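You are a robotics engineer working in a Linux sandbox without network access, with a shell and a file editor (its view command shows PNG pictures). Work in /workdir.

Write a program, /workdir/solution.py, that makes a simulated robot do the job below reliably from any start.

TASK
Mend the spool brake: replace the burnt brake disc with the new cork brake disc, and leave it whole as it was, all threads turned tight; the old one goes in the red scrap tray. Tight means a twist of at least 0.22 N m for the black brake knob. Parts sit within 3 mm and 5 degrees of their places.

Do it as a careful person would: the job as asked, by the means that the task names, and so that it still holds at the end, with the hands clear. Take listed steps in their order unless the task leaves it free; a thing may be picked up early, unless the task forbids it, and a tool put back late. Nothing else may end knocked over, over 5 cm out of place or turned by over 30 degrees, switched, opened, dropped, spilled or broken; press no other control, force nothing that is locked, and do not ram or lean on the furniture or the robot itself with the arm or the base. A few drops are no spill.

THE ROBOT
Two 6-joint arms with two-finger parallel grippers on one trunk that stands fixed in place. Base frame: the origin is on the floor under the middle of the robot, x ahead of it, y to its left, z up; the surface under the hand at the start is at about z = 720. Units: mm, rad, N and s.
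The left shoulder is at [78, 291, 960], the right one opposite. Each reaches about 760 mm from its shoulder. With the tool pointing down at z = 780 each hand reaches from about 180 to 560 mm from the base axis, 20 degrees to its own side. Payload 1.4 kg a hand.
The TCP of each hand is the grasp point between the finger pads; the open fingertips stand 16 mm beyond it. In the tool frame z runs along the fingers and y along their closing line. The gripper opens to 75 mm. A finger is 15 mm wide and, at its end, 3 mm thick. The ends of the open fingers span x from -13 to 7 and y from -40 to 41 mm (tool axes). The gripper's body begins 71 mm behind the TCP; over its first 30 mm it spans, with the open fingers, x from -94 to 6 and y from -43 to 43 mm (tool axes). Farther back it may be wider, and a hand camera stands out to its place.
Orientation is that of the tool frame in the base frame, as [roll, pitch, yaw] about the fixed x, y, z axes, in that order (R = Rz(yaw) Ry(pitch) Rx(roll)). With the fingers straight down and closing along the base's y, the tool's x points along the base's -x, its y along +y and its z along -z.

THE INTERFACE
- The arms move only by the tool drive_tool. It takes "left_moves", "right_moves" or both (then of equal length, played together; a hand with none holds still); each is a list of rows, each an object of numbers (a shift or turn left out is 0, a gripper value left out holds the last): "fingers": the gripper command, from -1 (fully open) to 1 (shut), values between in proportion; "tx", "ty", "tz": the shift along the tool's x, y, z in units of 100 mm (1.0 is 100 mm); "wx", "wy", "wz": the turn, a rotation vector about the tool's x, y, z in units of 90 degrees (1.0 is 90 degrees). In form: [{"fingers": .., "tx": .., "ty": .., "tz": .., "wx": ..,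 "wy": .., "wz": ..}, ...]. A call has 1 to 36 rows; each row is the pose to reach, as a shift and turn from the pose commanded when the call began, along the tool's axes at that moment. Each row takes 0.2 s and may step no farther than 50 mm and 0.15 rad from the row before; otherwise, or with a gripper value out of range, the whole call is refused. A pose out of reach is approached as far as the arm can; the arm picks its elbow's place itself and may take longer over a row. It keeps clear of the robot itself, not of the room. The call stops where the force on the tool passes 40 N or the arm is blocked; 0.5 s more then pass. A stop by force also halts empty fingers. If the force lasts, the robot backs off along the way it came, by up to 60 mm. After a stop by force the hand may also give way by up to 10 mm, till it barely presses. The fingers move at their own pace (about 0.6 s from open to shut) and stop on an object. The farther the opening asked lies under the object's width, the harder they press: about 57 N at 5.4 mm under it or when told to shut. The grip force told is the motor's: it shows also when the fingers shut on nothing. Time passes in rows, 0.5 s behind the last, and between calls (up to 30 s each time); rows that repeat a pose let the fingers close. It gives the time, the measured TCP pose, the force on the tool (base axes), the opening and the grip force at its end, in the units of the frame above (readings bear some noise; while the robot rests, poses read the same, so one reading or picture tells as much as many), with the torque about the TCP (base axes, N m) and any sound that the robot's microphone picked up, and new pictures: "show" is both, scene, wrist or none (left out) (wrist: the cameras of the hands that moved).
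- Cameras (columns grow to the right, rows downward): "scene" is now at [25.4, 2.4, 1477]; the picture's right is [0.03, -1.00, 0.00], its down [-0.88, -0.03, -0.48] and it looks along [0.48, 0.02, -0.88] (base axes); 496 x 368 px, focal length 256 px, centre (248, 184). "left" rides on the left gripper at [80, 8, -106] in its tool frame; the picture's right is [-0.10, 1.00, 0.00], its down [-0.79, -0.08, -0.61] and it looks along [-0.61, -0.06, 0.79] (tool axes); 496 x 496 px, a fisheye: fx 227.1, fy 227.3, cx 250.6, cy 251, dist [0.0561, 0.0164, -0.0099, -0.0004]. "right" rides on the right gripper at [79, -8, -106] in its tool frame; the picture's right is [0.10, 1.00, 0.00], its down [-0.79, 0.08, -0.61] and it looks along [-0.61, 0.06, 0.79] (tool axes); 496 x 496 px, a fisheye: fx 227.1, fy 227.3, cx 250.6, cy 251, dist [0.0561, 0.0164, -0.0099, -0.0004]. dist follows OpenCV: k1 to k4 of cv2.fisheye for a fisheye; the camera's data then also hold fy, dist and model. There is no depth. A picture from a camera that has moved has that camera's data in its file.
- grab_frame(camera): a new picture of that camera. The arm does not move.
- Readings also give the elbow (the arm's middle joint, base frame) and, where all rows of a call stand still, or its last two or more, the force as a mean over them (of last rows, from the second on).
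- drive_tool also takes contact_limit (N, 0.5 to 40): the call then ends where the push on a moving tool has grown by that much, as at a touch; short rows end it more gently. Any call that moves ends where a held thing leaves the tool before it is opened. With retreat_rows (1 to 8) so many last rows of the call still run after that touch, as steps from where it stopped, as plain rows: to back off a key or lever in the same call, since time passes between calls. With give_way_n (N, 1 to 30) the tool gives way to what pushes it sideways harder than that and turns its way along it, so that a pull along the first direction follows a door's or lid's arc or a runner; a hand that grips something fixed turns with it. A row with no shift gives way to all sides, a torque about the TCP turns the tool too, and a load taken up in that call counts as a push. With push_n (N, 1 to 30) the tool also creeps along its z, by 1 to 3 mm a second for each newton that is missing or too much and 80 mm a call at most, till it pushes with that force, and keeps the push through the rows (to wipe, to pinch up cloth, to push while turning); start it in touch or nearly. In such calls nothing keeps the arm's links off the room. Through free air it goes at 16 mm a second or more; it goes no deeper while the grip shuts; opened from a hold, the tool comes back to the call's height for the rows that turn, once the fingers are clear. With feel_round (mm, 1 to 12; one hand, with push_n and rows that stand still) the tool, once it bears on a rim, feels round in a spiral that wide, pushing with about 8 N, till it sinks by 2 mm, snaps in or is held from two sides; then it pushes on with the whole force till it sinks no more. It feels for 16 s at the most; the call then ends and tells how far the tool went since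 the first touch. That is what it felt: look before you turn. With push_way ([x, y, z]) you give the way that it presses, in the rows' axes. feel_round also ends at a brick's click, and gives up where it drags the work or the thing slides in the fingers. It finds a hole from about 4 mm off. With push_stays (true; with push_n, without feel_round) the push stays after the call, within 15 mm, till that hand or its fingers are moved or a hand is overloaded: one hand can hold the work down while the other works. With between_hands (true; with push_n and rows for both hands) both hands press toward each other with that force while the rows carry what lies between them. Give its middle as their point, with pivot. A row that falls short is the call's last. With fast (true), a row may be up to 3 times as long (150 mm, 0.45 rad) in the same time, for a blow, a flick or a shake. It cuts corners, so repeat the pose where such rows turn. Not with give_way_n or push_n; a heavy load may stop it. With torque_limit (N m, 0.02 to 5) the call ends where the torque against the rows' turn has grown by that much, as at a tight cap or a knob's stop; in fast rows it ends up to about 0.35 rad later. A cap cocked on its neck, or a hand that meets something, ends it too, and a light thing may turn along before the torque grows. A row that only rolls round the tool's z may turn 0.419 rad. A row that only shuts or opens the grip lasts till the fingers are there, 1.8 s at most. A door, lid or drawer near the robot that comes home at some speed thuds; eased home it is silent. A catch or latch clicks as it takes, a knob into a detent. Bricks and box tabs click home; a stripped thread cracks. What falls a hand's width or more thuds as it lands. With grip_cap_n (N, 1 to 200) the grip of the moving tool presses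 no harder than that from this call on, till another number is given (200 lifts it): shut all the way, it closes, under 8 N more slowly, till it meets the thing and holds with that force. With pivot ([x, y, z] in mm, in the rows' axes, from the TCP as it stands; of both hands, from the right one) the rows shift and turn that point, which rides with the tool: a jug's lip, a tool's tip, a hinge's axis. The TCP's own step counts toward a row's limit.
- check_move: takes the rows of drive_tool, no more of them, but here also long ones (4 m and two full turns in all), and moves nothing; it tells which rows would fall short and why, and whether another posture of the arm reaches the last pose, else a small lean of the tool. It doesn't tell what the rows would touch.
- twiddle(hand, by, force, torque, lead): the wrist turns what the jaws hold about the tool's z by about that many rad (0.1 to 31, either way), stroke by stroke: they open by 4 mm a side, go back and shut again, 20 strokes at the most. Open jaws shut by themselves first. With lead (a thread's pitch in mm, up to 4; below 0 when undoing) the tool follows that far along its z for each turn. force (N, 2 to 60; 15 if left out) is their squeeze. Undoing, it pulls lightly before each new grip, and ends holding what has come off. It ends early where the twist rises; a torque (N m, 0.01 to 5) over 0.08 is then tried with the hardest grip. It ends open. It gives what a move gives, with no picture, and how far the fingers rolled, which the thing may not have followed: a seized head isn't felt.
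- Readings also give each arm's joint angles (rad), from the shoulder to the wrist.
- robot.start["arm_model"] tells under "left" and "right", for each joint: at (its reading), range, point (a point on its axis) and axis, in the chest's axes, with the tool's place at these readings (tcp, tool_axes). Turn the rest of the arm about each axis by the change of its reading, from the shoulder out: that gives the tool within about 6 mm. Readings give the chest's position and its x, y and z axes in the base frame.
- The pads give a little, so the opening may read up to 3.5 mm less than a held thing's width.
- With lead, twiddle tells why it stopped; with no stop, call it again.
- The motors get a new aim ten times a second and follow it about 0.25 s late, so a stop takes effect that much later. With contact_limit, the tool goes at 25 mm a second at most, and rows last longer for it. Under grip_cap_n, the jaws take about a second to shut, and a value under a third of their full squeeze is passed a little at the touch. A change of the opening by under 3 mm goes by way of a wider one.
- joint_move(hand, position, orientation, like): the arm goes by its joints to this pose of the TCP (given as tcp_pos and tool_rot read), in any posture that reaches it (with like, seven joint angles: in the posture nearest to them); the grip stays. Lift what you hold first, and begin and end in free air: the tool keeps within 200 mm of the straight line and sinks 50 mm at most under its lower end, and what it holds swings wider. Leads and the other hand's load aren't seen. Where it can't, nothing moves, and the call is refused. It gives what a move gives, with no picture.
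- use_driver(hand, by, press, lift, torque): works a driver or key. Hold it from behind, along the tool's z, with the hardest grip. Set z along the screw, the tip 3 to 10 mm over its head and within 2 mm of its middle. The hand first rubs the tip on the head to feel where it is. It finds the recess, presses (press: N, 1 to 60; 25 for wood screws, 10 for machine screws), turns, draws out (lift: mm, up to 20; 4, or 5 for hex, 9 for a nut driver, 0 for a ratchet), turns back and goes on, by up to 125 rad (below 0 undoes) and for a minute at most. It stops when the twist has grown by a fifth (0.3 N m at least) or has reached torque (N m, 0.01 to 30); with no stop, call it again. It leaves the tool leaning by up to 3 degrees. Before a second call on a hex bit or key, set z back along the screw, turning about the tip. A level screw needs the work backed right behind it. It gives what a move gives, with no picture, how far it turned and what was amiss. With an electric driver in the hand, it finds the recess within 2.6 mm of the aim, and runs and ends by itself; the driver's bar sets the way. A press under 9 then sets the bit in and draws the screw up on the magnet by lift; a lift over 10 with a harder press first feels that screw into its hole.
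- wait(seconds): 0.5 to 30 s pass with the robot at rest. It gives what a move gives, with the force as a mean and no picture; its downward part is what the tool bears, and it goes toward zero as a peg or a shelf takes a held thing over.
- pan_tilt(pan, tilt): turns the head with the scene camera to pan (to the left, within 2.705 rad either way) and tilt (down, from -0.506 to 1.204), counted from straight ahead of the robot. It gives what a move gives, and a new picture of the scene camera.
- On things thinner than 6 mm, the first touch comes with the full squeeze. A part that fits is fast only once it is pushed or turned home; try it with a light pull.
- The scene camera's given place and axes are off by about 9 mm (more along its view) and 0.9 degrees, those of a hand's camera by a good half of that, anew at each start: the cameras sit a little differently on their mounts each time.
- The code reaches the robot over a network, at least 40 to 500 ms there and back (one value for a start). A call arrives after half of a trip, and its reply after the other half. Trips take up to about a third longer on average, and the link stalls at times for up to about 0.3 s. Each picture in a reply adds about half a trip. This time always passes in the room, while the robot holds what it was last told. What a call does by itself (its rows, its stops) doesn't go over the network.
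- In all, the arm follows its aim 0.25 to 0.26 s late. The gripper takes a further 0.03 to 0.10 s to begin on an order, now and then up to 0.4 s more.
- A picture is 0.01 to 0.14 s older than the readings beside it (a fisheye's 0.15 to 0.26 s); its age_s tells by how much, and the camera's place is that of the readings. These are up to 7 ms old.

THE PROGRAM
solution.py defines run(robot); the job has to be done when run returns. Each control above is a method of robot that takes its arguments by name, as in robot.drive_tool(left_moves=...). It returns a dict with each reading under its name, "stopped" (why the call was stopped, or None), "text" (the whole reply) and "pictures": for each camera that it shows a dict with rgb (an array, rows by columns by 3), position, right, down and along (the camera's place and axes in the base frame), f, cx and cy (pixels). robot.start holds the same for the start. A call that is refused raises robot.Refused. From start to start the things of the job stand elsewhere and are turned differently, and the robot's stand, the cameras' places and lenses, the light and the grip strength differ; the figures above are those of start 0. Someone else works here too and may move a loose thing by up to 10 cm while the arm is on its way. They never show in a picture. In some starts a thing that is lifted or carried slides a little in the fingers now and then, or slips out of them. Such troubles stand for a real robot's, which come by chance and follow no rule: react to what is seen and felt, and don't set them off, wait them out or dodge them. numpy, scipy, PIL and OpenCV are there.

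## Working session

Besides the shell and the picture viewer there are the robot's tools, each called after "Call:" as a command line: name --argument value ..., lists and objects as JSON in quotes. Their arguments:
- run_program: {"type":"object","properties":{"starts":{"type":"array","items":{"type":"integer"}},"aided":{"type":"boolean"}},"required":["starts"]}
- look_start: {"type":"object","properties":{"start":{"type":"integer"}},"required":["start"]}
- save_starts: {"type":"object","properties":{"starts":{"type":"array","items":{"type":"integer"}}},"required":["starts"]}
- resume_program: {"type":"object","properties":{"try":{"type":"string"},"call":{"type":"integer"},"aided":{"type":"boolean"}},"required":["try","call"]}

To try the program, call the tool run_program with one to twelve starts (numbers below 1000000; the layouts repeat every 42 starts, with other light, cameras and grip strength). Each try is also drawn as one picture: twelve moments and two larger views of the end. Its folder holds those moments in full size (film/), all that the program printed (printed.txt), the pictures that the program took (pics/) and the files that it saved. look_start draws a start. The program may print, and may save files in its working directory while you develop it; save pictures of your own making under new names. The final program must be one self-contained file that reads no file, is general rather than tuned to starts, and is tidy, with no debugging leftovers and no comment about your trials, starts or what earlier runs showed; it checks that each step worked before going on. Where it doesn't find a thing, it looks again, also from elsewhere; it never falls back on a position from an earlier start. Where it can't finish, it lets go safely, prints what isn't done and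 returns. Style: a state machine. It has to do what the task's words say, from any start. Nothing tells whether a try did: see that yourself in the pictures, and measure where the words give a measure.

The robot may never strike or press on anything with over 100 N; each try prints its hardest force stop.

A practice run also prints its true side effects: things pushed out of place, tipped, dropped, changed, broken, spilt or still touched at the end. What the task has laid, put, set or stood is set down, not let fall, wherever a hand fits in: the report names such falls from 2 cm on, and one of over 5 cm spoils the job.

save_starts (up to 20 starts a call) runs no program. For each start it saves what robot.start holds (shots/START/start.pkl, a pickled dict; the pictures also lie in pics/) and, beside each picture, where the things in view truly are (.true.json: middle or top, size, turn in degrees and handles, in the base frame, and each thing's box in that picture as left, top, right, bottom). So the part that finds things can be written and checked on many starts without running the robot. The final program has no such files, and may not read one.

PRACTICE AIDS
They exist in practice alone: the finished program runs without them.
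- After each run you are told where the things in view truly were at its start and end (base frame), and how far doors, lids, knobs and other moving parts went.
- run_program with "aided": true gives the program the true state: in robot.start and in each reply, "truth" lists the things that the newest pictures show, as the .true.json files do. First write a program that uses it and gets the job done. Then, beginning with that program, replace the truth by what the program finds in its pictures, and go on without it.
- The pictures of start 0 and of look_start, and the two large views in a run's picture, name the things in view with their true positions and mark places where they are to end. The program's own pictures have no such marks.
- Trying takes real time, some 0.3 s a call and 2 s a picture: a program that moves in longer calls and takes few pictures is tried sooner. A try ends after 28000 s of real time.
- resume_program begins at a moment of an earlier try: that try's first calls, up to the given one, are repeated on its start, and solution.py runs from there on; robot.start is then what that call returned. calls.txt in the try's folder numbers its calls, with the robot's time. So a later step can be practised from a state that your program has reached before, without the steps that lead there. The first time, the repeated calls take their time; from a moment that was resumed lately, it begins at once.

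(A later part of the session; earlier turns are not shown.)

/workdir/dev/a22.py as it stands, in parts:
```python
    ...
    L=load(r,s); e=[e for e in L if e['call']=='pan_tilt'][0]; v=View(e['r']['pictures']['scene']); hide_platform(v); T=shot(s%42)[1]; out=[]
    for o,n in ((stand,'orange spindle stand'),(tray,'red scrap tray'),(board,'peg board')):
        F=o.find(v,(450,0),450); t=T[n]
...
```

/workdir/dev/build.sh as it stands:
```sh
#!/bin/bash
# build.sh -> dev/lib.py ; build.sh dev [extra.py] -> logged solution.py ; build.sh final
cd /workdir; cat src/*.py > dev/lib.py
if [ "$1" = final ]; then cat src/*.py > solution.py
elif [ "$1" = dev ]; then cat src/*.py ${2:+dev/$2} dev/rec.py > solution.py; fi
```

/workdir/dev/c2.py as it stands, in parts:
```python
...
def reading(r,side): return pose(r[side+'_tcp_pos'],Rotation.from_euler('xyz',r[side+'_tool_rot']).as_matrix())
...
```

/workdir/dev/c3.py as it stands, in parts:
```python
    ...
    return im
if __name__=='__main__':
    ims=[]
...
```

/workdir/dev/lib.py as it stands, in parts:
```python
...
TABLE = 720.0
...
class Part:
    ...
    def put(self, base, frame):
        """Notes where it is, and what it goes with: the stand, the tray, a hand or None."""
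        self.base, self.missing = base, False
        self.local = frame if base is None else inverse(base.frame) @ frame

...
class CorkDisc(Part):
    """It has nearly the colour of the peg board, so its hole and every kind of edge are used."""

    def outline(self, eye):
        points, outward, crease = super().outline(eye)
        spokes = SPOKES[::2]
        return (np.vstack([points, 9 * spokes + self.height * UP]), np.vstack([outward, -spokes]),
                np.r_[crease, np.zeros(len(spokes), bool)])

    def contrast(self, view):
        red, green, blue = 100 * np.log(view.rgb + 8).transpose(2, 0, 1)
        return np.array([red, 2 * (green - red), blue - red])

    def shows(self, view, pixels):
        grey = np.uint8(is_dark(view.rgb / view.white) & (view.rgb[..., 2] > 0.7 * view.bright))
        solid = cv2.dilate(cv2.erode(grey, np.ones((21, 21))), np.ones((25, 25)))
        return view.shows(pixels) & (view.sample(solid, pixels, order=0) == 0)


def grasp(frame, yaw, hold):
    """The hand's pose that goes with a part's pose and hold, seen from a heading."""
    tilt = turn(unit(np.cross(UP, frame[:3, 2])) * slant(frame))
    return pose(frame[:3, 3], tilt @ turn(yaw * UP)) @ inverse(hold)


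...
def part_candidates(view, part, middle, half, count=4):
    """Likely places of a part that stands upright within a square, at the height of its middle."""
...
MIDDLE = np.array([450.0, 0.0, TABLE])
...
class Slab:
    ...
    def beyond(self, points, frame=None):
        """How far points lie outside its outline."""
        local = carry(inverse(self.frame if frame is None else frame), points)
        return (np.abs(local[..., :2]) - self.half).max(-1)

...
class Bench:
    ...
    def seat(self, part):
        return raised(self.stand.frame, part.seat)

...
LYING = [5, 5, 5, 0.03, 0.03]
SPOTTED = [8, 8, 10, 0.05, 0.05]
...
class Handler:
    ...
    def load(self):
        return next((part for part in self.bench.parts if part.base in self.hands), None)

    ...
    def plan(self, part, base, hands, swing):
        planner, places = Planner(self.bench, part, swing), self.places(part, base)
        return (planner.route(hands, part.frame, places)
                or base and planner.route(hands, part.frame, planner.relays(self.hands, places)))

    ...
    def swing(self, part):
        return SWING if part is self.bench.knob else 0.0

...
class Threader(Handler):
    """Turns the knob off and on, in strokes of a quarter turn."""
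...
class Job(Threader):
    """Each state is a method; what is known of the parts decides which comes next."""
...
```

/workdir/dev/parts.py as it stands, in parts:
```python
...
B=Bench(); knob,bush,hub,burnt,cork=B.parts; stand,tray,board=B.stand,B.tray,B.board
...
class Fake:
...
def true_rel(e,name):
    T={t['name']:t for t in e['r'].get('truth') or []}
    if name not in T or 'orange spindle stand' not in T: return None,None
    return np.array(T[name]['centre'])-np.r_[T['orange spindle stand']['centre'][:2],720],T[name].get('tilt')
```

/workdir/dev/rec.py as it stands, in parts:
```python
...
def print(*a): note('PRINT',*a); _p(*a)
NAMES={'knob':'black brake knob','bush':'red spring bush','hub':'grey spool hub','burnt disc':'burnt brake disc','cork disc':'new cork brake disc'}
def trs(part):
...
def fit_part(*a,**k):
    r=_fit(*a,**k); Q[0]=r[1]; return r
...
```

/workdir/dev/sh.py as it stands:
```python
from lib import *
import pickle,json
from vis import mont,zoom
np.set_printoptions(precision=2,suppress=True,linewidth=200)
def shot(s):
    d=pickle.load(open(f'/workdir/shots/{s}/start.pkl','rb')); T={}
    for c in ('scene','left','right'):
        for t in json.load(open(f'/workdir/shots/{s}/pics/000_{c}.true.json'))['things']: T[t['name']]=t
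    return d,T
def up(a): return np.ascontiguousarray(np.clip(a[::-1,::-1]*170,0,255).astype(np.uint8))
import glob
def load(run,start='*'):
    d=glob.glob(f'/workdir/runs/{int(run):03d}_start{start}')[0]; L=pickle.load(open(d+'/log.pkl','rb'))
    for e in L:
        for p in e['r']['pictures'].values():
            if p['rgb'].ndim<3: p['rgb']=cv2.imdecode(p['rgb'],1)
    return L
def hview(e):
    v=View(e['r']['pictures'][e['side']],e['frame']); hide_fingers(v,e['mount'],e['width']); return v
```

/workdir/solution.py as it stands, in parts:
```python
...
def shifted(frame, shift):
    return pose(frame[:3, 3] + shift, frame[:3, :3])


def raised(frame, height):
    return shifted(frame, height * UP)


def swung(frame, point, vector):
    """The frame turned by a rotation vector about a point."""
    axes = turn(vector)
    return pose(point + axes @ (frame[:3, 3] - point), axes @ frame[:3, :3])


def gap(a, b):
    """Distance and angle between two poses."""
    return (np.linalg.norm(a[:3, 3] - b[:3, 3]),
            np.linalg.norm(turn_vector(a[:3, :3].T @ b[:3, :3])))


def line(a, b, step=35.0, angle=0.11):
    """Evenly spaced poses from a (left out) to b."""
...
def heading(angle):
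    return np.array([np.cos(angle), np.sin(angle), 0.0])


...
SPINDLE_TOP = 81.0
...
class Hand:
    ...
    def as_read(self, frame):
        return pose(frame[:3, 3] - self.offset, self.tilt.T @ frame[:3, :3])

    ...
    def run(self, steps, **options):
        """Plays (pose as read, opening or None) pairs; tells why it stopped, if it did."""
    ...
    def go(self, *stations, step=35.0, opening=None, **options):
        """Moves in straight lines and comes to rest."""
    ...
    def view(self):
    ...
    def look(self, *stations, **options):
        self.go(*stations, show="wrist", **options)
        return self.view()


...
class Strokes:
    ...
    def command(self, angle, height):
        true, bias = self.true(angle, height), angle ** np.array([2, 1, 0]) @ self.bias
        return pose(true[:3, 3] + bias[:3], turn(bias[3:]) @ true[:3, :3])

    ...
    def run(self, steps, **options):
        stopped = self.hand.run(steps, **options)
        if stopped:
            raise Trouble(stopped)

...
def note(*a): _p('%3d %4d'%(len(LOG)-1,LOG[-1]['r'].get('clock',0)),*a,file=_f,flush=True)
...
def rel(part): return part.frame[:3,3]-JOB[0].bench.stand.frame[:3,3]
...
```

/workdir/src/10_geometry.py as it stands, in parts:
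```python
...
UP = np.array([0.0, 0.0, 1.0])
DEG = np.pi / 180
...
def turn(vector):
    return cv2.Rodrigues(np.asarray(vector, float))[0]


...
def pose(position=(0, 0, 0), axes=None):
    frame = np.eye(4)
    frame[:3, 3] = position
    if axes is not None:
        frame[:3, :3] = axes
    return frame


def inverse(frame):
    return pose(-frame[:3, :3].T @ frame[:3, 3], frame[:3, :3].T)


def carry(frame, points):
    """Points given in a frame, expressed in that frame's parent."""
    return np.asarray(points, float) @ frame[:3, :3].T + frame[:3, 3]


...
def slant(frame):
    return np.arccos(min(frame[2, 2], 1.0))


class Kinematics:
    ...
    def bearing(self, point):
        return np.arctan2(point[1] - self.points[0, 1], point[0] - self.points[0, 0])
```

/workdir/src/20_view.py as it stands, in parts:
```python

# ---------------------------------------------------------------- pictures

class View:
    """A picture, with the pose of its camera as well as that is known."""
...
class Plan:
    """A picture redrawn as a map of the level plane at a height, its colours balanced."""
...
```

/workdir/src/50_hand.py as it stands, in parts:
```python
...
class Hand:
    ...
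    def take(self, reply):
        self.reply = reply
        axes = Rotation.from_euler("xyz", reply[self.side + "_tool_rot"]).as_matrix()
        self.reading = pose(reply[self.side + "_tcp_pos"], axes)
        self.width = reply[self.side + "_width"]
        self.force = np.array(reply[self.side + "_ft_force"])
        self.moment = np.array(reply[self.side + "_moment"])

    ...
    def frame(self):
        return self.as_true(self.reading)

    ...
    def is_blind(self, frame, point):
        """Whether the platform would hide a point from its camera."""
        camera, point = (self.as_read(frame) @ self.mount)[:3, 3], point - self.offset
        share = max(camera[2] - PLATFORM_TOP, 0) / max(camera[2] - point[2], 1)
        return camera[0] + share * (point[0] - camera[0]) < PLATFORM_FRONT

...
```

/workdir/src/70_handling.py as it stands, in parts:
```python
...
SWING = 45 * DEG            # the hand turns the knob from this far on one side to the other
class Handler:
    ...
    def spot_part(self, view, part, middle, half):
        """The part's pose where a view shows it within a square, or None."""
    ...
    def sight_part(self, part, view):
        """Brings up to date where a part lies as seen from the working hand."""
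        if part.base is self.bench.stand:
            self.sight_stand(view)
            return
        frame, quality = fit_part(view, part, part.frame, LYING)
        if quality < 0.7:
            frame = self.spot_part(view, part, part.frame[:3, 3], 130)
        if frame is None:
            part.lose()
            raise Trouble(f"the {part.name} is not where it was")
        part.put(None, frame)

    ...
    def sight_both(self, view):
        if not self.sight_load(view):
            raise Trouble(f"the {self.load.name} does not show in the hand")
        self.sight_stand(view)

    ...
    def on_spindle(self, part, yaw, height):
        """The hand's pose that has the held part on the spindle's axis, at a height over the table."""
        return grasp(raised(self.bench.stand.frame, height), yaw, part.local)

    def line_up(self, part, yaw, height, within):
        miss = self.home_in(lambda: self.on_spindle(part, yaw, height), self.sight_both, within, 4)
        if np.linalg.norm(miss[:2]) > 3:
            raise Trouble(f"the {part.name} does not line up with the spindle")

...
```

```bash
cd /workdir/dev; python - <<'EOF'
from parts import *
L=load(14,75); ims=[]
for i0 in (98,103,108):
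    v=hview(L[i0]); F=max((fit_part(v,cork,pose(p),SPOTTED) for p in part_candidates(v,cork,L[i0]['parts']['cork disc'][:3,3],130)),key=lambda x:x[1])[0]
    v=hview(L[i0+1]); G,q=fit_part(v,cork,F,LYING); print(i0,F[:3,3],G[:3,3],q,slant(G)/DEG)
EOF
cat > c5.py <<'EOF'
from parts import *
import time,sys
def d(r):
    if r is None: return 'NONE'
    lean=np.arcsin(inverse(r.hold)[0,2])/DEG
    bl=r.hand.is_blind(grasp(r.take.frame,r.take.yaw,r.hold),r.take.frame[:3,3]-[28,0,0])
    return '%s%d c%.0f v%d>v%d%s'%(r.hand.side[0],round(lean),r.cost,round((r.take.yaw-r.hand.bearing(r.take.frame))/DEG),round((r.give.yaw-r.hand.bearing(r.give.frame))/DEG),' BLIND' if bl else '')
def setup(s):
    st,T=shot(s); J=Job(Fake(st)); B=J.bench; v=View(st['pictures']['scene'])
    P=lambda n:pose(np.r_[T[n]['centre'][:2],720] if 'centre' in T[n] else None,turn(T[n]['yaw']*DEG*UP))
    B.stand.frame=P('orange spindle stand'); B.tray.frame=P('red scrap tray'); B.board.frame=P('peg board')
    if T['peg board']['size'][0]>T['peg board']['size'][1]: B.board.frame=B.board.frame@pose(axes=turn(90*DEG*UP))
    B.plan=Plan(v,MIDDLE,560,TABLE,4.0); B.bare=B.plan.points[...,0]>185; B.clutter=~np.ones_like(B.bare)
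    for n,t in T.items():
        if 'centre' in t and 'size' in t and t['centre'][2]<800 and not any(k in n for k in ('spindle','brake d','hub','bush','knob','scrap','peg b')):
            l=carry(inverse(P(n)),B.plan.points); m=(np.abs(l[...,:2])<np.array(t['size'][:2])/2).all(-1); B.bare&=~m
            if t['size'][2]>8: B.clutter|=m
    for p in B.parts[:4]: p.put(B.stand,B.seat(p))
    B.cork.put(None,pose(np.array(T['new cork brake disc']['centre'])-3*UP))
    return J,T
def one(s):
    J,T=setup(s); B=J.bench; o=[]
    for p,base in ((B.knob,None),(B.bush,None),(B.hub,None),(B.burnt,B.tray),(B.cork,B.stand),(B.hub,B.stand),(B.bush,B.stand),(B.knob,B.stand)):
        for leg in range(2):
            r=J.plan(p,base,J.hands,J.swing(p)); o.append(p.name[:2]+' '+d(r))
            if r is None: break
            done=base is None or base.beyond(r.give.frame[:3,3])<0
            p.put(base if done else None,r.give.frame)
            if done: break
    return '%2d (%d,%d) '%(s,*B.stand.frame[:2,3])+' | '.join(o)
if __name__=='__main__':
    from multiprocessing import Pool
    t=time.time()
    for l in Pool(4).map(one,range(42)): print(l)
    print(time.time()-t)
EOF
nproc; python c5.py
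```

```text
98 [183.88 396.21 740.51] [182.7  394.67 741.12] 0.41808793776971115 3.158720968257517
103 [183.27 395.2  740.68] [182.88 394.23 740.96] 0.4489740752166909 3.067876643726211
108 [183.68 395.39 740.31] [183.38 394.79 740.06] 0.4210905427649245 3.964111343553184
2
 0 (416,-6) kn l13 c6 v0>v0 | bu l13 c6 v0>v0 | hu l13 c6 v0>v0 | bu r13 c1 v0>v0 | co l13 c7 v0>v0 | hu l13 c1 v0>v0 | bu l13 c1 v0>v0 | kn l13 c1 v0>v0
 1 (416,-15) kn l13 c7 v0>v0 | bu r19 c9 v0>v0 | hu l13 c6 v0>v0 | bu r13 c1 v0>v0 | co l13 c7 v0>v0 | hu l13 c1 v0>v0 | bu r19 c3 v0>v0 | kn l13 c1 v0>v0
 2 (418,-90) kn r13 c7 v0>v0 | bu r13 c8 v0>v0 | hu r13 c6 v0>v0 | bu r13 c2 v0>v-12 | co l25 c10 v0>v0 | hu r13 c1 v0>v0 | bu r13 c1 v0>v0 | kn r13 c1 v0>v0
 3 (480,-98) kn r13 c6 v0>v0 | bu r13 c7 v0>v0 | hu r13 c6 v0>v0 | bu r13 c1 v0>v0 | co l35 c14 v0>v0 | hu r13 c1 v0>v0 | bu r13 c1 v0>v0 | kn r13 c1 v0>v0
 4 (467,-103) kn r13 c7 v0>v0 | bu r19 c9 v0>v0 | hu r13 c6 v0>v0 | bu r13 c1 v0>v0 | co l30 c12 v0>v0 | hu r13 c1 v0>v0 | bu r19 c3 v0>v0 | kn r13 c1 v0>v0
 5 (402,-81) kn r13 c6 v0>v0 | bu r13 c6 v0>v0 | hu r13 c6 v0>v0 | bu r13 c1 v0>v0 | co l19 c8 v0>v0 | hu r13 c1 v0>v0 | bu r13 c1 v0>v0 | kn r13 c1 v0>v0
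 6 (455,-86) kn r13 c7 v0>v0 | bu r25 c10 v0>v0 | hu r13 c6 v0>v0 | bu r13 c1 v0>v0 | co l30 c12 v0>v0 | hu r13 c1 v0>v0 | bu r25 c5 v0>v0 | kn r13 c1 v0>v0
 7 (349,-138) kn r13 c6 v0>v0 | bu r13 c7 v0>v0 | hu r13 c6 v0>v0 | bu r7 c1 v0>v0 | co r13 c7 v0>v0 | hu r13 c1 v0>v0 | bu r13 c1 v0>v0 | kn r13 c1 v0>v0
 8 (522,24) kn l35 c15 v0>v0 | bu r30 c12 v0>v0 | hu l25 c10 v0>v0 | bu r30 c7 v0>v0 | co l25 c10 v0>v0 | hu l25 c5 v0>v0 | bu r30 c7 v0>v0 | kn l35 c8 v0>v0
 9 (246,-76) kn r13 c6 v0>v0 | bu r13 c8 v0>v0 | hu l13 c6 v0>v0 | bu r-14 c9 v0>v0 | co l7 c10 v-12>v0 | hu l13 c1 v0>v0 | bu r13 c1 v0>v0 | kn r13 c1 v0>v0
10 (363,-107) kn r13 c6 v0>v0 | bu r13 c8 v0>v0 | hu r13 c6 v0>v0 | bu r-8 c7 v0>v0 | co l19 c8 v0>v0 | hu r13 c1 v0>v0 | bu r13 c1 v0>v0 | kn r13 c1 v0>v0
11 (470,-10) kn r19 c9 v0>v0 | bu l25 c10 v0>v0 | hu l19 c8 v0>v0 | bu r19 c3 v0>v0 | co l19 c8 v0>v0 | hu l19 c3 v0>v0 | bu l25 c5 v0>v0 | kn r19 c3 v0>v0
12 (419,199) kn l13 c6 v0>v0 | bu l7 c7 v0>v0 | hu l13 c6 v0>v0 | bu l35 c8 v0>v0 | co l-20 c24 v0>v-55 | hu l13 c1 v0>v0 | bu l7 c1 v0>v0 | kn l13 c1 v0>v0
13 (428,-10) kn l13 c6 v0>v0 | bu r13 c6 v0>v0 | hu l13 c6 v0>v0 | bu r13 c1 v0>v0 | co l13 c7 v0>v0 | hu l13 c1 v0>v0 | bu r13 c1 v0>v0 | kn l13 c1 v0>v0
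14 (365,-142) kn r13 c6 v0>v0 | bu r13 c7 v0>v0 | hu r13 c6 v0>v0 | bu r13 c6 v0>v-55 | co r13 c7 v0>v0 | hu r13 c1 v0>v0 | bu r13 c1 v0>v0 | kn r13 c1 v0>v0
15 (452,207) kn l13 c6 v0>v0 | bu l13 c7 v0>v0 | hu l13 c6 v0>v0 | bu l35 c8 v0>v0 | co l-14 c25 v12>v-55 | hu l13 c1 v0>v0 | bu l13 c1 v0>v0 | kn l13 c1 v0>v0
16 (405,-87) kn r13 c6 v0>v0 | bu r13 c6 v0>v0 | hu r13 c6 v0>v0 | bu r13 c1 v0>v0 | co l19 c10 v-12>v0 | hu r13 c1 v0>v0 | bu r13 c1 v0>v0 | kn r13 c1 v0>v0
17 (500,-134) kn r13 c7 v0>v0 | bu r19 c9 v0>v0 | hu r13 c6 v0>v0 | bu r13 c1 v0>v0 | co l35 c26 v0>v0 | co r30 c7 v0>v0 | hu r13 c1 v0>v0 | bu r19 c3 v0>v0 | kn r13 c1 v0>v0
18 (489,27) kn l19 c9 v0>v0 | bu r25 c10 v0>v0 | hu l19 c8 v0>v0 | bu r25 c5 v0>v0 | co l19 c8 v0>v0 | hu l19 c3 v0>v0 | bu r25 c5 v0>v0 | kn l19 c3 v0>v0
19 (368,-62) kn r13 c7 v0>v0 | bu r13 c7 v0>v0 | hu l13 c7 v0>v0 | bu r13 c1 v0>v0 | co l13 c8 v-12>v0 | hu l13 c1 v0>v0 | bu r13 c1 v0>v0 | kn r13 c1 v0>v0
20 (359,-96) kn r13 c6 v0>v0 | bu r13 c7 v0>v12 | hu r13 c6 v0>v0 | bu r13 c1 v0>v0 | co l19 c8 v0>v0 | hu r13 c1 v0>v0 | bu r13 c2 v12>v0 | kn r13 c1 v0>v0
21 (322,6) kn r13 c6 v0>v0 | bu l13 c7 v0>v0 | hu l13 c6 v0>v0 | bu r13 c1 v0>v0 | co l13 c7 v0>v0 | hu l13 c1 v0>v0 | bu l13 c1 v0>v0 | kn r13 c1 v0>v0
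22 (457,-32) kn r13 c6 v0>v0 | bu r13 c8 v0>v0 | hu r13 c6 v0>v0 | bu r13 c1 v0>v0 | co l19 c8 v0>v0 | hu r13 c1 v0>v0 | bu r13 c1 v0>v0 | kn r13 c1 v0>v0
23 (355,-154) kn r13 c7 v0>v0 | bu r13 c9 v0>v0 | hu r13 c6 v0>v0 | bu r13 c1 v0>v0 | co r19 c8 v0>v0 | hu r13 c1 v0>v0 | bu r13 c1 v0>v0 | kn r13 c1 v0>v0
24 (431,-5) kn l13 c6 v0>v0 | bu l13 c8 v0>v0 | hu l13 c6 v0>v0 | bu r13 c1 v0>v0 | co l13 c7 v0>v0 | hu l13 c1 v0>v0 | bu l13 c1 v0>v0 | kn l13 c1 v0>v0
25 (327,-76) kn r13 c7 v0>v0 | bu r13 c8 v0>v0 | hu r13 c6 v0>v0 | bu r7 c1 v0>v0 | co l13 c7 v0>v0 | hu r13 c1 v0>v0 | bu r13 c1 v0>v0 | kn r13 c1 v0>v0
26 (354,-7) kn l13 c6 v0>v0 | bu l7 c9 v0>v0 | hu r13 c7 v0>v0 | bu r13 c1 v0>v0 | co l13 c7 v0>v0 | hu r13 c1 v0>v0 | bu l7 c1 v0>v0 | kn l13 c1 v0>v0
27 (465,0) kn l19 c10 v0>v0 | bu r19 c10 v0>v0 | hu l19 c8 v0>v0 | bu r19 c3 v0>v0 | co l19 c8 v0>v0 | hu l19 c3 v0>v0 | bu r19 c3 v0>v0 | kn l19 c3 v0>v0
28 (491,-71) kn r13 c6 v0>v0 | bu r13 c7 v0>v0 | hu r13 c6 v0>v0 | bu r13 c1 v0>v0 | co l30 c12 v0>v0 | hu r13 c1 v0>v0 | bu r13 c1 v0>v0 | kn r13 c1 v0>v0
29 (422,-89) kn r13 c7 v0>v0 | bu r13 c7 v0>v0 | hu r13 c6 v0>v0 | bu r13 c1 v0>v0 | co l25 c10 v0>v0 | hu r13 c1 v0>v0 | bu r13 c1 v0>v0 | kn r13 c1 v0>v0
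30 (414,-92) kn r13 c6 v0>v0 | bu r13 c6 v0>v0 | hu r13 c6 v0>v0 | bu r13 c2 v0>v-12 | co l25 c10 v0>v0 | hu r13 c1 v0>v0 | bu r13 c1 v0>v0 | kn r13 c1 v0>v0
31 (380,-114) kn r13 c6 v0>v0 | bu r7 c8 v0>v12 | hu r13 c6 v0>v0 | bu r13 c1 v0>v0 | co l19 c8 v0>v0 | hu r13 c1 v0>v0 | bu r7 c3 v12>v0 | kn r13 c1 v0>v0
32 (378,-45) kn r13 c6 v0>v0 | bu l13 c6 v0>v0 | hu r13 c6 v0>v0 | bu r13 c1 v0>v0 | co l13 c11 v-40>v0 | hu r13 c1 v0>v0 | bu l13 c1 v0>v0 | kn r13 c1 v0>v0
33 (403,167) kn l13 c6 v0>v0 | bu l13 c6 v0>v0 | hu l13 c6 v0>v0 | bu l30 c7 v0>v0 | co l-26 c29 v-12>v-55 | hu l13 c1 v0>v0 | bu l13 c1 v0>v0 | kn l13 c1 v0>v0
34 (451,64) kn l13 c6 v0>v0 | bu l7 c9 v0>v0 | hu l13 c6 v0>v0 | bu r25 c5 v0>v0 | co l13 c7 v0>v0 | hu l13 c1 v0>v0 | bu l7 c1 v0>v0 | kn l13 c1 v0>v0
35 (408,32) kn l13 c6 v0>v0 | bu r13 c9 v0>v12 | hu r13 c6 v0>v0 | bu r13 c1 v0>v0 | co l13 c7 v0>v0 | hu r13 c1 v0>v0 | bu r13 c2 v12>v0 | kn l13 c1 v0>v0
36 (359,-52) kn r13 c6 v0>v0 | bu l13 c6 v0>v0 | hu r13 c6 v0>v0 | bu r13 c1 v0>v0 | co l13 c7 v0>v0 | hu r13 c1 v0>v0 | bu l13 c1 v0>v0 | kn r13 c1 v0>v0
37 (454,-112) kn r13 c7 v0>v0 | bu r25 c11 v0>v0 | hu r13 c6 v0>v0 | bu r13 c1 v0>v0 | co l30 c12 v0>v0 | hu r13 c1 v0>v0 | bu r25 c5 v0>v0 | kn r13 c1 v0>v0
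38 (321,-49) kn r13 c8 v0>v0 | bu r13 c10 v0>v0 | hu r13 c6 v0>v0 | bu r13 c1 v0>v0 | co l13 c7 v0>v0 | hu r13 c1 v0>v0 | bu r13 c1 v0>v0 | kn r13 c1 v0>v0
39 (469,-102) kn r13 c6 v0>v0 | bu r13 c7 v0>v0 | hu r13 c6 v0>v0 | bu r13 c1 v0>v0 | co l30 c12 v0>v0 | hu r13 c1 v0>v0 | bu r13 c1 v0>v0 | kn r13 c1 v0>v0
40 (455,-94) kn r13 c6 v0>v0 | bu r19 c9 v0>v0 | hu r13 c6 v0>v0 | bu r13 c1 v0>v0 | co l30 c12 v0>v0 | hu r13 c1 v0>v0 | bu r19 c3 v0>v0 | kn r13 c1 v0>v0
41 (364,-94) kn r7 c7 v0>v0 | bu r7 c7 v0>v0 | hu r13 c6 v0>v0 | bu r13 c1 v0>v0 | co r19 c8 v0>v0 | hu r13 c1 v0>v0 | bu r7 c1 v0>v0 | kn r7 c1 v0>v0
118.32679796218872
```

```bash
cd /workdir && python - <<'EOF'
def sub(p,old,new):
    s=open(p).read(); assert old in s,(p,old[:60]); open(p,'w').write(s.replace(old,new))
sub('src/70_handling.py','''        if quality < 0.7:
            frame = self.spot_part(view, part, part.frame[:3, 3], 130)
''','''        if quality < 0.7:
            spotted = self.spot_part(view, part, part.frame[:3, 3], 130)
            if spotted is not None or quality < 0.35 or gap(frame, part.frame)[0] > 4:
                frame = spotted
''')
EOF
cat > dev/x_centre.py <<'EOF'


def _tr(job):
    t=TRUTH['black brake knob']; s=TRUTH['orange spindle stand']
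    return np.array(t['centre'])-[s['centre'][0],s['centre'][1],732],t['tilt']
_park=Job.park_knob; DONE=[]
def park_knob(self):
    if not DONE:
        DONE.append(1)
        hand,knob=self.hand,self.bench.knob
        yaw=hand.bearing(knob.frame)+SWING
        self.sight_both(hand.look(self.on_spindle(knob,yaw,SPINDLE_TOP+20)))
        for k in range(18):
            method=k%3; r=[0,2,2,3,3,4][k//3]; off=r*heading(k//3*2.4)
            self.line_up(knob,yaw,SPINDLE_TOP+4,1.3)
            if r: self.sight_both(hand.look(shifted(hand.aim,off+12*UP),shifted(hand.aim,off),step=8))
            t0=_tr(self); z0=hand.reading[:3,3].copy(); aim=hand.aim
            if method==0: v=hand.look(raised(aim,-14),step=4)
            elif method==1:
                fr=line(aim,raised(aim,-8),3)+[shifted(aim,min(i+1,3)/3*7*(1-i/27)*heading(i*0.75)-(8+i/9)*UP) for i in range(27)]+[raised(aim,-14)]*3
                hand.run([(hand.as_read(f),None) for f in fr],show='wrist'); v=hand.view()
            else:
                hand.go(raised(aim,-5),step=4)
                way=hand.command[:3,:3].T@hand.tilt.T@-UP
                hand.run([(hand.command,None)]*2,push_n=6,feel_round=4,push_way=way.tolist(),show='wrist'); v=hand.view()
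                hand.command=raised(hand.reading,-12)
            t1=_tr(self); F=hand.force; moved=hand.reading[:3,3]-z0
            self.sight_both(v)
            note('TRIAL',method,r,'before',t0,'after',t1,'moved',moved,'F',F,'est',rel(knob),'stand',TRUTH['orange spindle stand']['centre'])
            self.sight_both(hand.look(raised(hand.aim,28),step=8))
            if method==2:
                note('lag after',hand.command[:3,3]-hand.reading[:3,3]); hand.command=shifted(hand.reading,[1,0,3.5])
    _park(self)
Job.park_knob=park_knob
_wr=Threader.wrenches
def wrenches(self):
    ok=_wr(self); hand=self.hand
    if ok:
        for k in range(22):
            hand.look(swung(hand.aim,self.bench.stand.frame[:3,3],-0.06*UP))
            note('OVER',k,hand.tilt@hand.moment*100,hand.width,TRUTH['black brake knob']['yaw'],TRUTH['orange spindle stand']['yaw'],hand.reply.get('sound'))
    return ok
Threader.wrenches=wrenches
EOF
dev/build.sh dev x_centre.py; python -c "
import ast;ast.parse(open('/workdir/solution.py').read())"
```

```text
(no output)
```

Call:
run_program --starts '[42,64,75,50]' --aided true

```text
start 42: the program ran to its end; ended at 902 s after 343 calls; force stops 0; side effects: none; picture: runs/015_start42/film.png
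truly, at the start (base frame, mm): orange spindle stand middle [416.0, -6.0, 761.0], turned -130.0 degrees; new cork brake disc middle [339.0, 273.0, 745.0], turned -89.0 degrees; grey spool hub middle [416.0, -6.0, 762.0], turned -130.0 degrees; red spring bush middle [416.0, -6.0, 786.0], turned -130.0 degrees; black brake knob middle [416.0, -6.0, 804.0], turned -130.0 degrees; brake scrap top [429.0, -202.0, 724.0], turned -93.0 degrees; peg board middle [365.0, 231.0, 735.0], turned -89.0 degrees; red scrap tray middle [429.0, -202.0, 735.0], turned -93.0 degrees; folded blue t-shirt middle [377.0, 518.0, 749.0], turned -89.0 degrees; folded blue t-shirt middle [382.0, 522.0, 729.0], turned -91.0 degrees; spool brake leaflet middle [680.0, -71.0, 853.0], turned -100.0 degrees; blue work t-shirt middle [382.0, -442.0, 768.0]
truly, at the end (base frame, mm): orange spindle stand middle [424.0, -8.0, 761.0], turned -134.0 degrees; grey spool hub middle [424.0, -8.0, 762.0], turned -129.0 degrees; red spring bush middle [424.0, -8.0, 786.0], turned -133.0 degrees; black brake knob middle [308.0, 78.0, 732.0], turned -164.0 degrees; burnt brake disc middle [431.0, -194.0, 727.0], turned -156.0 degrees; brake scrap top [429.0, -192.0, 724.0], turned -93.0 degrees; blue work t-shirt middle [382.0, -442.0, 768.0]; folded blue t-shirt middle [377.0, 518.0, 749.0], turned -89.0 degrees; grey laundry tray middle [360.0, -450.0, 750.0], turned 180.0 degrees; folded blue t-shirt middle [382.0, 522.0, 729.0], turned -91.0 degrees; peg board middle [365.0, 231.0, 735.0], turned -89.0 degrees
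Gave up (the bush is not on its seat). Not done: fitting the bush, fitting the knob, tightening the knob

start 64: the program ran to its end; ended at 982 s after 357 calls; force stops 0; side effects: none; picture: runs/015_start64/film.png
truly, at the start (base frame, mm): orange spindle stand middle [457.0, -32.0, 761.0], turned -128.0 degrees; new cork brake disc middle [424.0, 224.0, 745.0], turned -89.0 degrees; grey spool hub middle [457.0, -32.0, 762.0], turned -128.0 degrees; red spring bush middle [457.0, -32.0, 786.0], turned -128.0 degrees; black brake knob middle [457.0, -32.0, 804.0], turned -128.0 degrees; brake scrap top [444.0, -251.0, 724.0], turned -91.0 degrees; red scrap tray middle [444.0, -251.0, 735.0], turned -91.0 degrees; peg board middle [449.0, 182.0, 735.0], turned -89.0 degrees; blue work t-shirt middle [482.0, -492.0, 768.0]; grey laundry tray middle [460.0, -500.0, 750.0], turned 180.0 degrees; spool brake leaflet middle [733.0, 3.0, 853.0], turned -99.0 degrees
truly, at the end (base frame, mm): orange spindle stand middle [433.0, -10.0, 761.0], turned -171.0 degrees; new cork brake disc middle [434.0, -10.0, 741.0], turned -159.0 degrees; grey spool hub middle [433.0, -10.0, 762.0], turned -174.0 degrees; red spring bush middle [433.0, -10.0, 786.0], turned -174.0 degrees; black brake knob middle [433.0, -10.0, 804.0], turned -129.0 degrees; burnt brake disc middle [447.0, -255.0, 727.0], turned -156.0 degrees; brake scrap top [446.0, -259.0, 724.0], turned -91.0 degrees; blue work t-shirt middle [482.0, -492.0, 768.0]; grey laundry tray middle [460.0, -500.0, 750.0], turned 180.0 degrees; folded blue t-shirt middle [477.0, 468.0, 749.0], turned -89.0 degrees; folded blue t-shirt middle [482.0, 472.0, 729.0], turned -91.0 degrees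; red scrap tray middle [446.0, -259.0, 735.0], turned -91.0 degrees
Gave up (the hand does not get over the knob). Not done: tightening the knob

start 75: the program ran to its end; ended at 924 s after 301 calls; force stops 0; side effects: none; picture: runs/015_start75/film.png
truly, at the start (base frame, mm): orange spindle stand middle [403.0, 167.0, 761.0], turned 2.0 degrees; new cork brake disc middle [198.0, 384.0, 745.0], turned -45.0 degrees; grey spool hub middle [403.0, 167.0, 762.0], turned 2.0 degrees; red spring bush middle [403.0, 167.0, 786.0], turned 2.0 degrees; black brake knob middle [403.0, 167.0, 804.0], turned 2.0 degrees; brake scrap top [560.0, 27.0, 724.0], turned -43.0 degrees; peg board middle [246.0, 372.0, 735.0], turned -45.0 degrees; spool brake leaflet middle [583.0, 418.0, 853.0], turned -46.0 degrees; red scrap tray middle [560.0, 27.0, 735.0], turned -43.0 degrees; folded blue t-shirt middle [42.0, 562.0, 749.0], turned -44.0 degrees; folded blue t-shirt middle [42.0, 569.0, 729.0], turned -46.0 degrees
truly, at the end (base frame, mm): orange spindle stand middle [403.0, 166.0, 761.0], turned 2.0 degrees; new cork brake disc middle [403.0, 166.0, 741.0], turned -135.0 degrees; grey spool hub middle [393.0, 25.0, 738.0], turned -16.0 degrees; red spring bush middle [539.0, 194.0, 726.0], turned 12.0 degrees; black brake knob middle [406.0, 301.0, 732.0], turned 1.0 degrees; burnt brake disc middle [566.0, 16.0, 727.0], turned -4.0 degrees; brake scrap top [566.0, 21.0, 724.0], turned -43.0 degrees; peg board middle [246.0, 372.0, 735.0], turned -45.0 degrees; folded blue t-shirt middle [42.0, 562.0, 749.0], turned -44.0 degrees; folded blue t-shirt middle [42.0, 569.0, 729.0], turned -46.0 degrees; yellow tray middle [308.0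, 732.0, 735.0], turned -135.0 degrees; spool brake leaflet middle [583.0, 418.0, 853.0], turned -46.0 degrees
Gave up (the hand does not get over the hub). Not done: fitting the hub, fitting the bush, fitting the knob, tightening the knob

start 50: the program ran to its end; ended at 591 s after 212 calls; force stops 0; side effects: none; picture: runs/015_start50/film.png
truly, at the start (base frame, mm): orange spindle stand middle [522.0, 24.0, 761.0], turned -73.0 degrees; new cork brake disc middle [400.0, 268.0, 745.0], turned -92.0 degrees; grey spool hub middle [522.0, 24.0, 762.0], turned -73.0 degrees; red spring bush middle [522.0, 24.0, 786.0], turned -73.0 degrees; black brake knob middle [522.0, 24.0, 804.0], turned -73.0 degrees; brake scrap top [398.0, -220.0, 724.0], turned -108.0 degrees; red scrap tray middle [398.0, -220.0, 735.0], turned -108.0 degrees; peg board middle [424.0, 224.0, 735.0], turned -92.0 degrees; blue work t-shirt middle [482.0, -442.0, 768.0]; grey laundry tray middle [460.0, -450.0, 750.0], turned 180.0 degrees
truly, at the end (base frame, mm): orange spindle stand middle [519.0, 25.0, 761.0], turned -74.0 degrees; new cork brake disc middle [518.0, 25.0, 741.0], turned -120.0 degrees; grey spool hub middle [383.0, 0.0, 738.0], turned -87.0 degrees; red spring bush middle [549.0, -99.0, 726.0], turned -89.0 degrees; black brake knob middle [636.0, 129.0, 732.0], turned -161.0 degrees; burnt brake disc middle [409.0, -226.0, 727.0], turned -96.0 degrees; brake scrap top [408.0, -221.0, 724.0], turned -107.0 degrees; blue work t-shirt middle [482.0, -442.0, 768.0]; folded blue t-shirt middle [477.0, 518.0, 749.0], turned -89.0 degrees; grey laundry tray middle [460.0, -450.0, 750.0], turned 180.0 degrees; folded blue t-shirt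 middle [482.0, 522.0, 729.0], turned -91.0 degrees; red scrap tray middle [408.0, -221.0, 735.0], turned -107.0 degrees; peg board middle [424.0, 224.0, 735.0], turned -92.0 degrees
Gave up (the hand does not get over the hub). Not done: fitting the hub, fitting the bush, fitting the knob, tightening the knob
```

```bash
cd /workdir/runs; for s in 42 64 75 50; do echo == $s; grep "TRIAL" 015_start$s/out.txt | sed 's/array//g; s/np.float64//g; s/  */ /g' | cut -c1-170 | sed 's/stand.*//; s/ est .*//' ; done | cut -d' ' -f3- | cut -c1-130; grep -h "text:" 015_start42/out.txt | cut -c1-260 | sort -k3 | uniq -f2 | head -8; grep -h "lag after" 015_start42/out.txt
```

```text
252 TRIAL 0 0 before (([ 1., 0., 85.]), 2) after (([ 0., 0., 81.]), 0) moved [-0.2 0. -4.9] F [ 0.9 -0.2 2.5]
270 TRIAL 1 0 before (([ 1., 0., 87.]), 2) after (([ 0., 0., 81.]), 0) moved [-0.6 0. -7. ] F [-1.2 -0.6 4.3]
304 TRIAL 2 0 before (([ 1., 2., 88.]), 2) after (([ 0., 0., 81.]), 0) moved [-1.7 -3.7 -8.6] F [ 5.4 -5.2 8.9]
326 TRIAL 0 2 before (([ 0., 0., 81.]), 0) after (([ 0., 0., 81.]), 0) moved [ 0.2 -0.4 -1.2] F [ 4.4 -4.7 -0.3]

257 TRIAL 0 0 before (([-1., 2., 84.]), 2) after (([ 0., 0., 81.]), 0) moved [ 1. -0.8 -4.1] F [2.6 0.8 5.8]
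275 TRIAL 1 0 before (([-1., 0., 86.]), 2) after (([ 0., 0., 81.]), 0) moved [ 1.2 -0.2 -6. ] F [-0.1 -1. 2.4]
307 TRIAL 2 0 before (([-2., 1., 82.]), 2) after (([ 0., 0., 81.]), 0) moved [-1. 3.7 -3.2] F [ 6.1 -3.2 7.3]
324 TRIAL 0 2 before (([ 0., 0., 82.]), 2) after (([ 0., 0., 81.]), 0) moved [-1. 0.6 -2.7] F [4.4 1.8 5.1]

248 TRIAL 0 0 before (([ 0., 0., 85.]), 1) after (([ 0., 0., 81.]), 0) moved [ 0.3 -0.3 -5.2] F [-0.3 -0.8 6.8]
268 TRIAL 1 0 before (([-1., 1., 83.]), 1) after (([ 0., 0., 81.]), 0) moved [ 1.5 -0.9 -3.5] F [-1.2 0.4 7.1]
295 TRIAL 2 0 before (([ 0., 0., 85.]), 1) after (([ 0., 0., 81.]), 0) moved [ 0. 1.2 -6. ] F [ 0.2 -0.7 7.6]
312 TRIAL 0 2 before (([-4., 2., 85.]), 1) after (([-4., 2., 81.]), 1) moved [ 0. 0. -3.9] F [-0.4 -0.1 7.6]
330 TRIAL 1 2 before (([-2., 1., 85.]), 1) after (([ 0., 0., 81.]), 0) moved [ 2.6 -0.6 -4.7] F [0.6 0.1 6.1]
365 TRIAL 2 2 before (([-3., 3., 84.]), 1) after (([-3., 3., 81.]), 2) moved [ 0.6 1.1 -3.3] F [ 1.2 -1.1 6.9]
TRIAL 0 2 before (([-1., -1., 87.]), 1) after (([ 0., 0., 81.]), 0) moved [ 1.1 1.3 -7.1] F [-0.3 0.5 7.3]
TRIAL 1 2 before (([ 2., 1., 86.]), 1) after (([ 0., 0., 81.]), 0) moved [-1.1 -0.2 -6. ] F [-0.1 -1. 6.2]
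TRIAL 2 2 before (([ 0., 0., 84.]), 1) after (([ 0., 0., 81.]), 0) moved [ 0.5 1.9 -5. ] F [-0.9 -2.1 7.8]
TRIAL 0 3 before (([ 1., 1., 85.]), 1) after (([ 0., 0., 81.]), 0) moved [-0.7 -0.2 -5.4] F [ 0.8 -2.1 7.2]
TRIAL 1 3 before (([-1., 1., 86.]), 1) after (([-1., 2., 81.]), 1) moved [-0.2 0.3 -4.9] F [-0.7 0.3 6.5]
TRIAL 2 3 before (([ 1., 0., 85.]), 1) after (([ 0., 0., 81.]), 0) moved [ 0. 1.6 -5.6] F [-0.4 -0.5 8.2]
TRIAL 0 3 before (([-5., -1., 84.]), 1) after (([-5., -1., 81.]), 1) moved [ 0.2 0. -3.5] F [ 0.5 -0.1 7.3]
TRIAL 1 3 before (([-3., 0., 84.]), 1) after (([-3., 1., 81.]), 1) moved [ 0.5 -0.1 -3.3] F [-1.3 0.6 7.1]
TRIAL 2 3 before (([-4., 1., 86.]), 1) after (([-3., 1., 81.]), 2) moved [ 1. 0.9 -5.1] F [1.6 0.3 7.9]
TRIAL 0 4 before (([ 3., -1., 84.]), 0) after (([ 3., -1., 81.]), 0) moved [-0.2 -0.5 -2.9] F [ 1.6 -0.3 8.1]
TRIAL 1 4 before (([ 3., -2., 86.]), 1) after (([ 3., -2., 81.]), 1) moved [ 0.1 0.3 -5.1] F [ 1.5 -1. 6. ]
TRIAL 2 4 before (([ 2., -2., 83.]), 1) after (([ 2., -3., 82.]), 3) moved [ 0.7 0. -2.2] F [ 1. -0.3 8.5]

240 TRIAL 0 0 before (([ 0., 1., 84.]), 1) after (([ 0., 0., 81.]), 0) moved [ 1.1 -1. -4.3] F [ 0.2 -1.1 5.5]
261 TRIAL 1 0 before (([-1., 1., 85.]), 2) after (([ 0., 0., 81.]), 0) moved [ 1.5 -1.1 -4.9] F [ 0.3 -0.4 4.1]
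294 TRIAL 2 0 before (([-2., 2., 81.]), 1) after (([ 0., 0., 81.]), 0) moved [ 1.1 -0.4 -3.3] F [ 4.4 -4.3 7.6]
 78  304    text: the left tool went since the first touch: [0.2, 0.1, -0.3]
 79  307 lag after [ 0.8 -0.9 14.8]
```

```bash
cd /workdir/runs; for s in 42 64 75 50; do echo == $s; grep "TROUBLE\|STATE\|stopped\|wrench\|lifts" 015_start$s/out.txt | awk '{$2="";printf "%s;", substr($0,1,70)}' | sed 's/  STATE//g; s/  */ /g'; echo; done; grep OVER 015_start64/out.txt | head -24
```

```text
== 42
0 survey;3 search;5 unscrew_knob;60 lifts True F [-3.6 3.1 -1.9];61 park_knob;86 TROUBLE the arm fell short;87 park_knob;88 TROUBLE the arm fell short;89 park_knob;93 park_bush;102 park_hub;113 scrap_burnt_disc;121 scrap_burnt_disc;125 fit_cork_disc;135 TROUBLE the arm fell short;136 TROUBLE the arm fell short;137 fit_cork_disc;146 fit_hub;162 fit_bush;180 TROUBLE the bush is not on its seat;182 search;183 fit_bush;199 TROUBLE the bush is not on its seat;201 search;202 fit_bush;218 TROUBLE the bush is not on its seat;220 search;221 fit_bush;237 TROUBLE the bush is not on its seat;239 search;240 fit_bush;257 TROUBLE the bush is not on its seat;259 search;260 fit_bush;276 TROUBLE the bush is not on its seat;278 search;279 fit_bush;293 TROUBLE the bush is not on its seat;295 search;296 fit_bush;314 TROUBLE the bush is not on its seat;316 search;317 fit_bush;329 TROUBLE the bush does not line up with the spindle;330 fit_bush;337 TROUBLE the bush is not on its seat;339 search;340 fit_bush;
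== 64
0 survey;3 search;5 unscrew_knob;62 lifts True F [-1.9 -1.8 -2.4];63 park_knob;92 TROUBLE the knob does not line up with the spindle;93 park_knob;97 park_bush;107 park_hub;119 scrap_burnt_disc;128 fit_cork_disc;144 fit_hub;156 TROUBLE the hub does not slide down the spindle;160 search;161 fit_hub;173 fit_bush;190 fit_knob;207 lifts False F [-3.1 0.6 -7.8];209 lifts False F [-4.4 -2.6 -6.3];212 tighten_knob;262 stopped: stopped in row 7 (right hand): the torque grew by the am;286 TROUBLE the arm fell short;288 tighten_knob;293 TROUBLE the hand does not get over the knob;295 tighten_knob;300 TROUBLE the hand does not get over the knob;302 tighten_knob;307 TROUBLE the hand does not get over the knob;309 tighten_knob;314 TROUBLE the hand does not get over the knob;316 tighten_knob;321 TROUBLE the hand does not get over the knob;323 tighten_knob;328 TROUBLE the hand does not get over the knob;330 tighten_knob;335 TROUBLE the hand does not get over the knob;337 tighten_knob;342 TROUBLE the hand does not get over the knob;344 tighten_knob;349 TROUBLE the hand does not get over the knob;351 tighten_knob;
== 75
0 survey;3 search;5 unscrew_knob;60 lifts True F [ 0. -0.7 -1. ];61 park_knob;179 park_bush;189 park_hub;198 scrap_burnt_disc;208 TROUBLE the burnt disc is not where it was;210 search;211 fit_cork_disc;228 fit_hub;233 TROUBLE the hand does not get over the hub;235 fit_hub;240 TROUBLE the hand does not get over the hub;242 fit_hub;247 TROUBLE the hand does not get over the hub;249 fit_hub;254 TROUBLE the hand does not get over the hub;256 fit_hub;261 TROUBLE the hand does not get over the hub;263 fit_hub;268 TROUBLE the hand does not get over the hub;270 fit_hub;275 TROUBLE the hand does not get over the hub;277 fit_hub;282 TROUBLE the hand does not get over the hub;284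 fit_hub;289 TROUBLE the hand does not get over the hub;291 fit_hub;296 TROUBLE the hand does not get over the hub;298 fit_hub;
== 50
0 survey;3 search;5 unscrew_knob;59 lifts True F [ 0.4 -0.6 -0.7];60 park_knob;83 TROUBLE the arm fell short;84 park_knob;88 park_bush;100 park_hub;111 scrap_burnt_disc;121 fit_cork_disc;139 fit_hub;144 TROUBLE the hand does not get over the hub;146 fit_hub;151 TROUBLE the hand does not get over the hub;153 fit_hub;158 TROUBLE the hand does not get over the hub;160 fit_hub;165 TROUBLE the hand does not get over the hub;167 fit_hub;172 TROUBLE the hand does not get over the hub;174 fit_hub;179 TROUBLE the hand does not get over the hub;181 fit_hub;186 TROUBLE the hand does not get over the hub;188 fit_hub;193 TROUBLE the hand does not get over the hub;195 fit_hub;200 TROUBLE the hand does not get over the hub;202 fit_hub;207 TROUBLE the hand does not get over the hub;209 fit_hub;
267  828 OVER 0 [18.7  2.9 57.4] 41.6 -70.0 -128.0 None
268  829 OVER 1 [25.9  5.2 67.2] 41.6 -73.0 -128.0 None
269  831 OVER 2 [39.1 19.5 74.3] 41.6 -76.0 -128.0 None
270  832 OVER 3 [49.4 15.8 85.2] 41.6 -79.0 -128.0 None
271  834 OVER 4 [35.8  6.2 97.9] 41.6 -81.0 -129.0 None
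272  835 OVER 5 [40.7 14.1 93.5] 41.6 -84.0 -130.0 None
273  836 OVER 6 [37.8 13.1 96.6] 41.6 -87.0 -132.0 None
274  838 OVER 7 [10.7 14.  94.3] 41.8 -91.0 -135.0 None
275  839 OVER 8 [56.6 14.1 91. ] 41.8 -94.0 -138.0 None
276  841 OVER 9 [ 1.7 14.9 93.6] 41.8 -97.0 -141.0 None
277  842 OVER 10 [70.4  3.8 81.9] 41.8 -100.0 -144.0 None
278  844 OVER 11 [74.8  7.2 61.7] 41.8 -104.0 -147.0 None
279  845 OVER 12 [45.7  8.1 94.5] 41.8 -106.0 -149.0 None
280  846 OVER 13 [55.8  1.2 95.4] 41.6 -109.0 -151.0 None
281  848 OVER 14 [ 2.4 30.7 86.1] 41.6 -113.0 -155.0 None
282  849 OVER 15 [ 80.1 -32.6  66.8] 41.6 -117.0 -159.0 None
283  851 OVER 16 [ 85.3 -40.4  72.9] 41.6 -119.0 -161.0 None
284  852 OVER 17 [19.8 24.1 64.7] 41.6 -124.0 -166.0 None
285  854 OVER 18 [ 79.3 -45.4  73.2] 41.6 -126.0 -168.0 None
```

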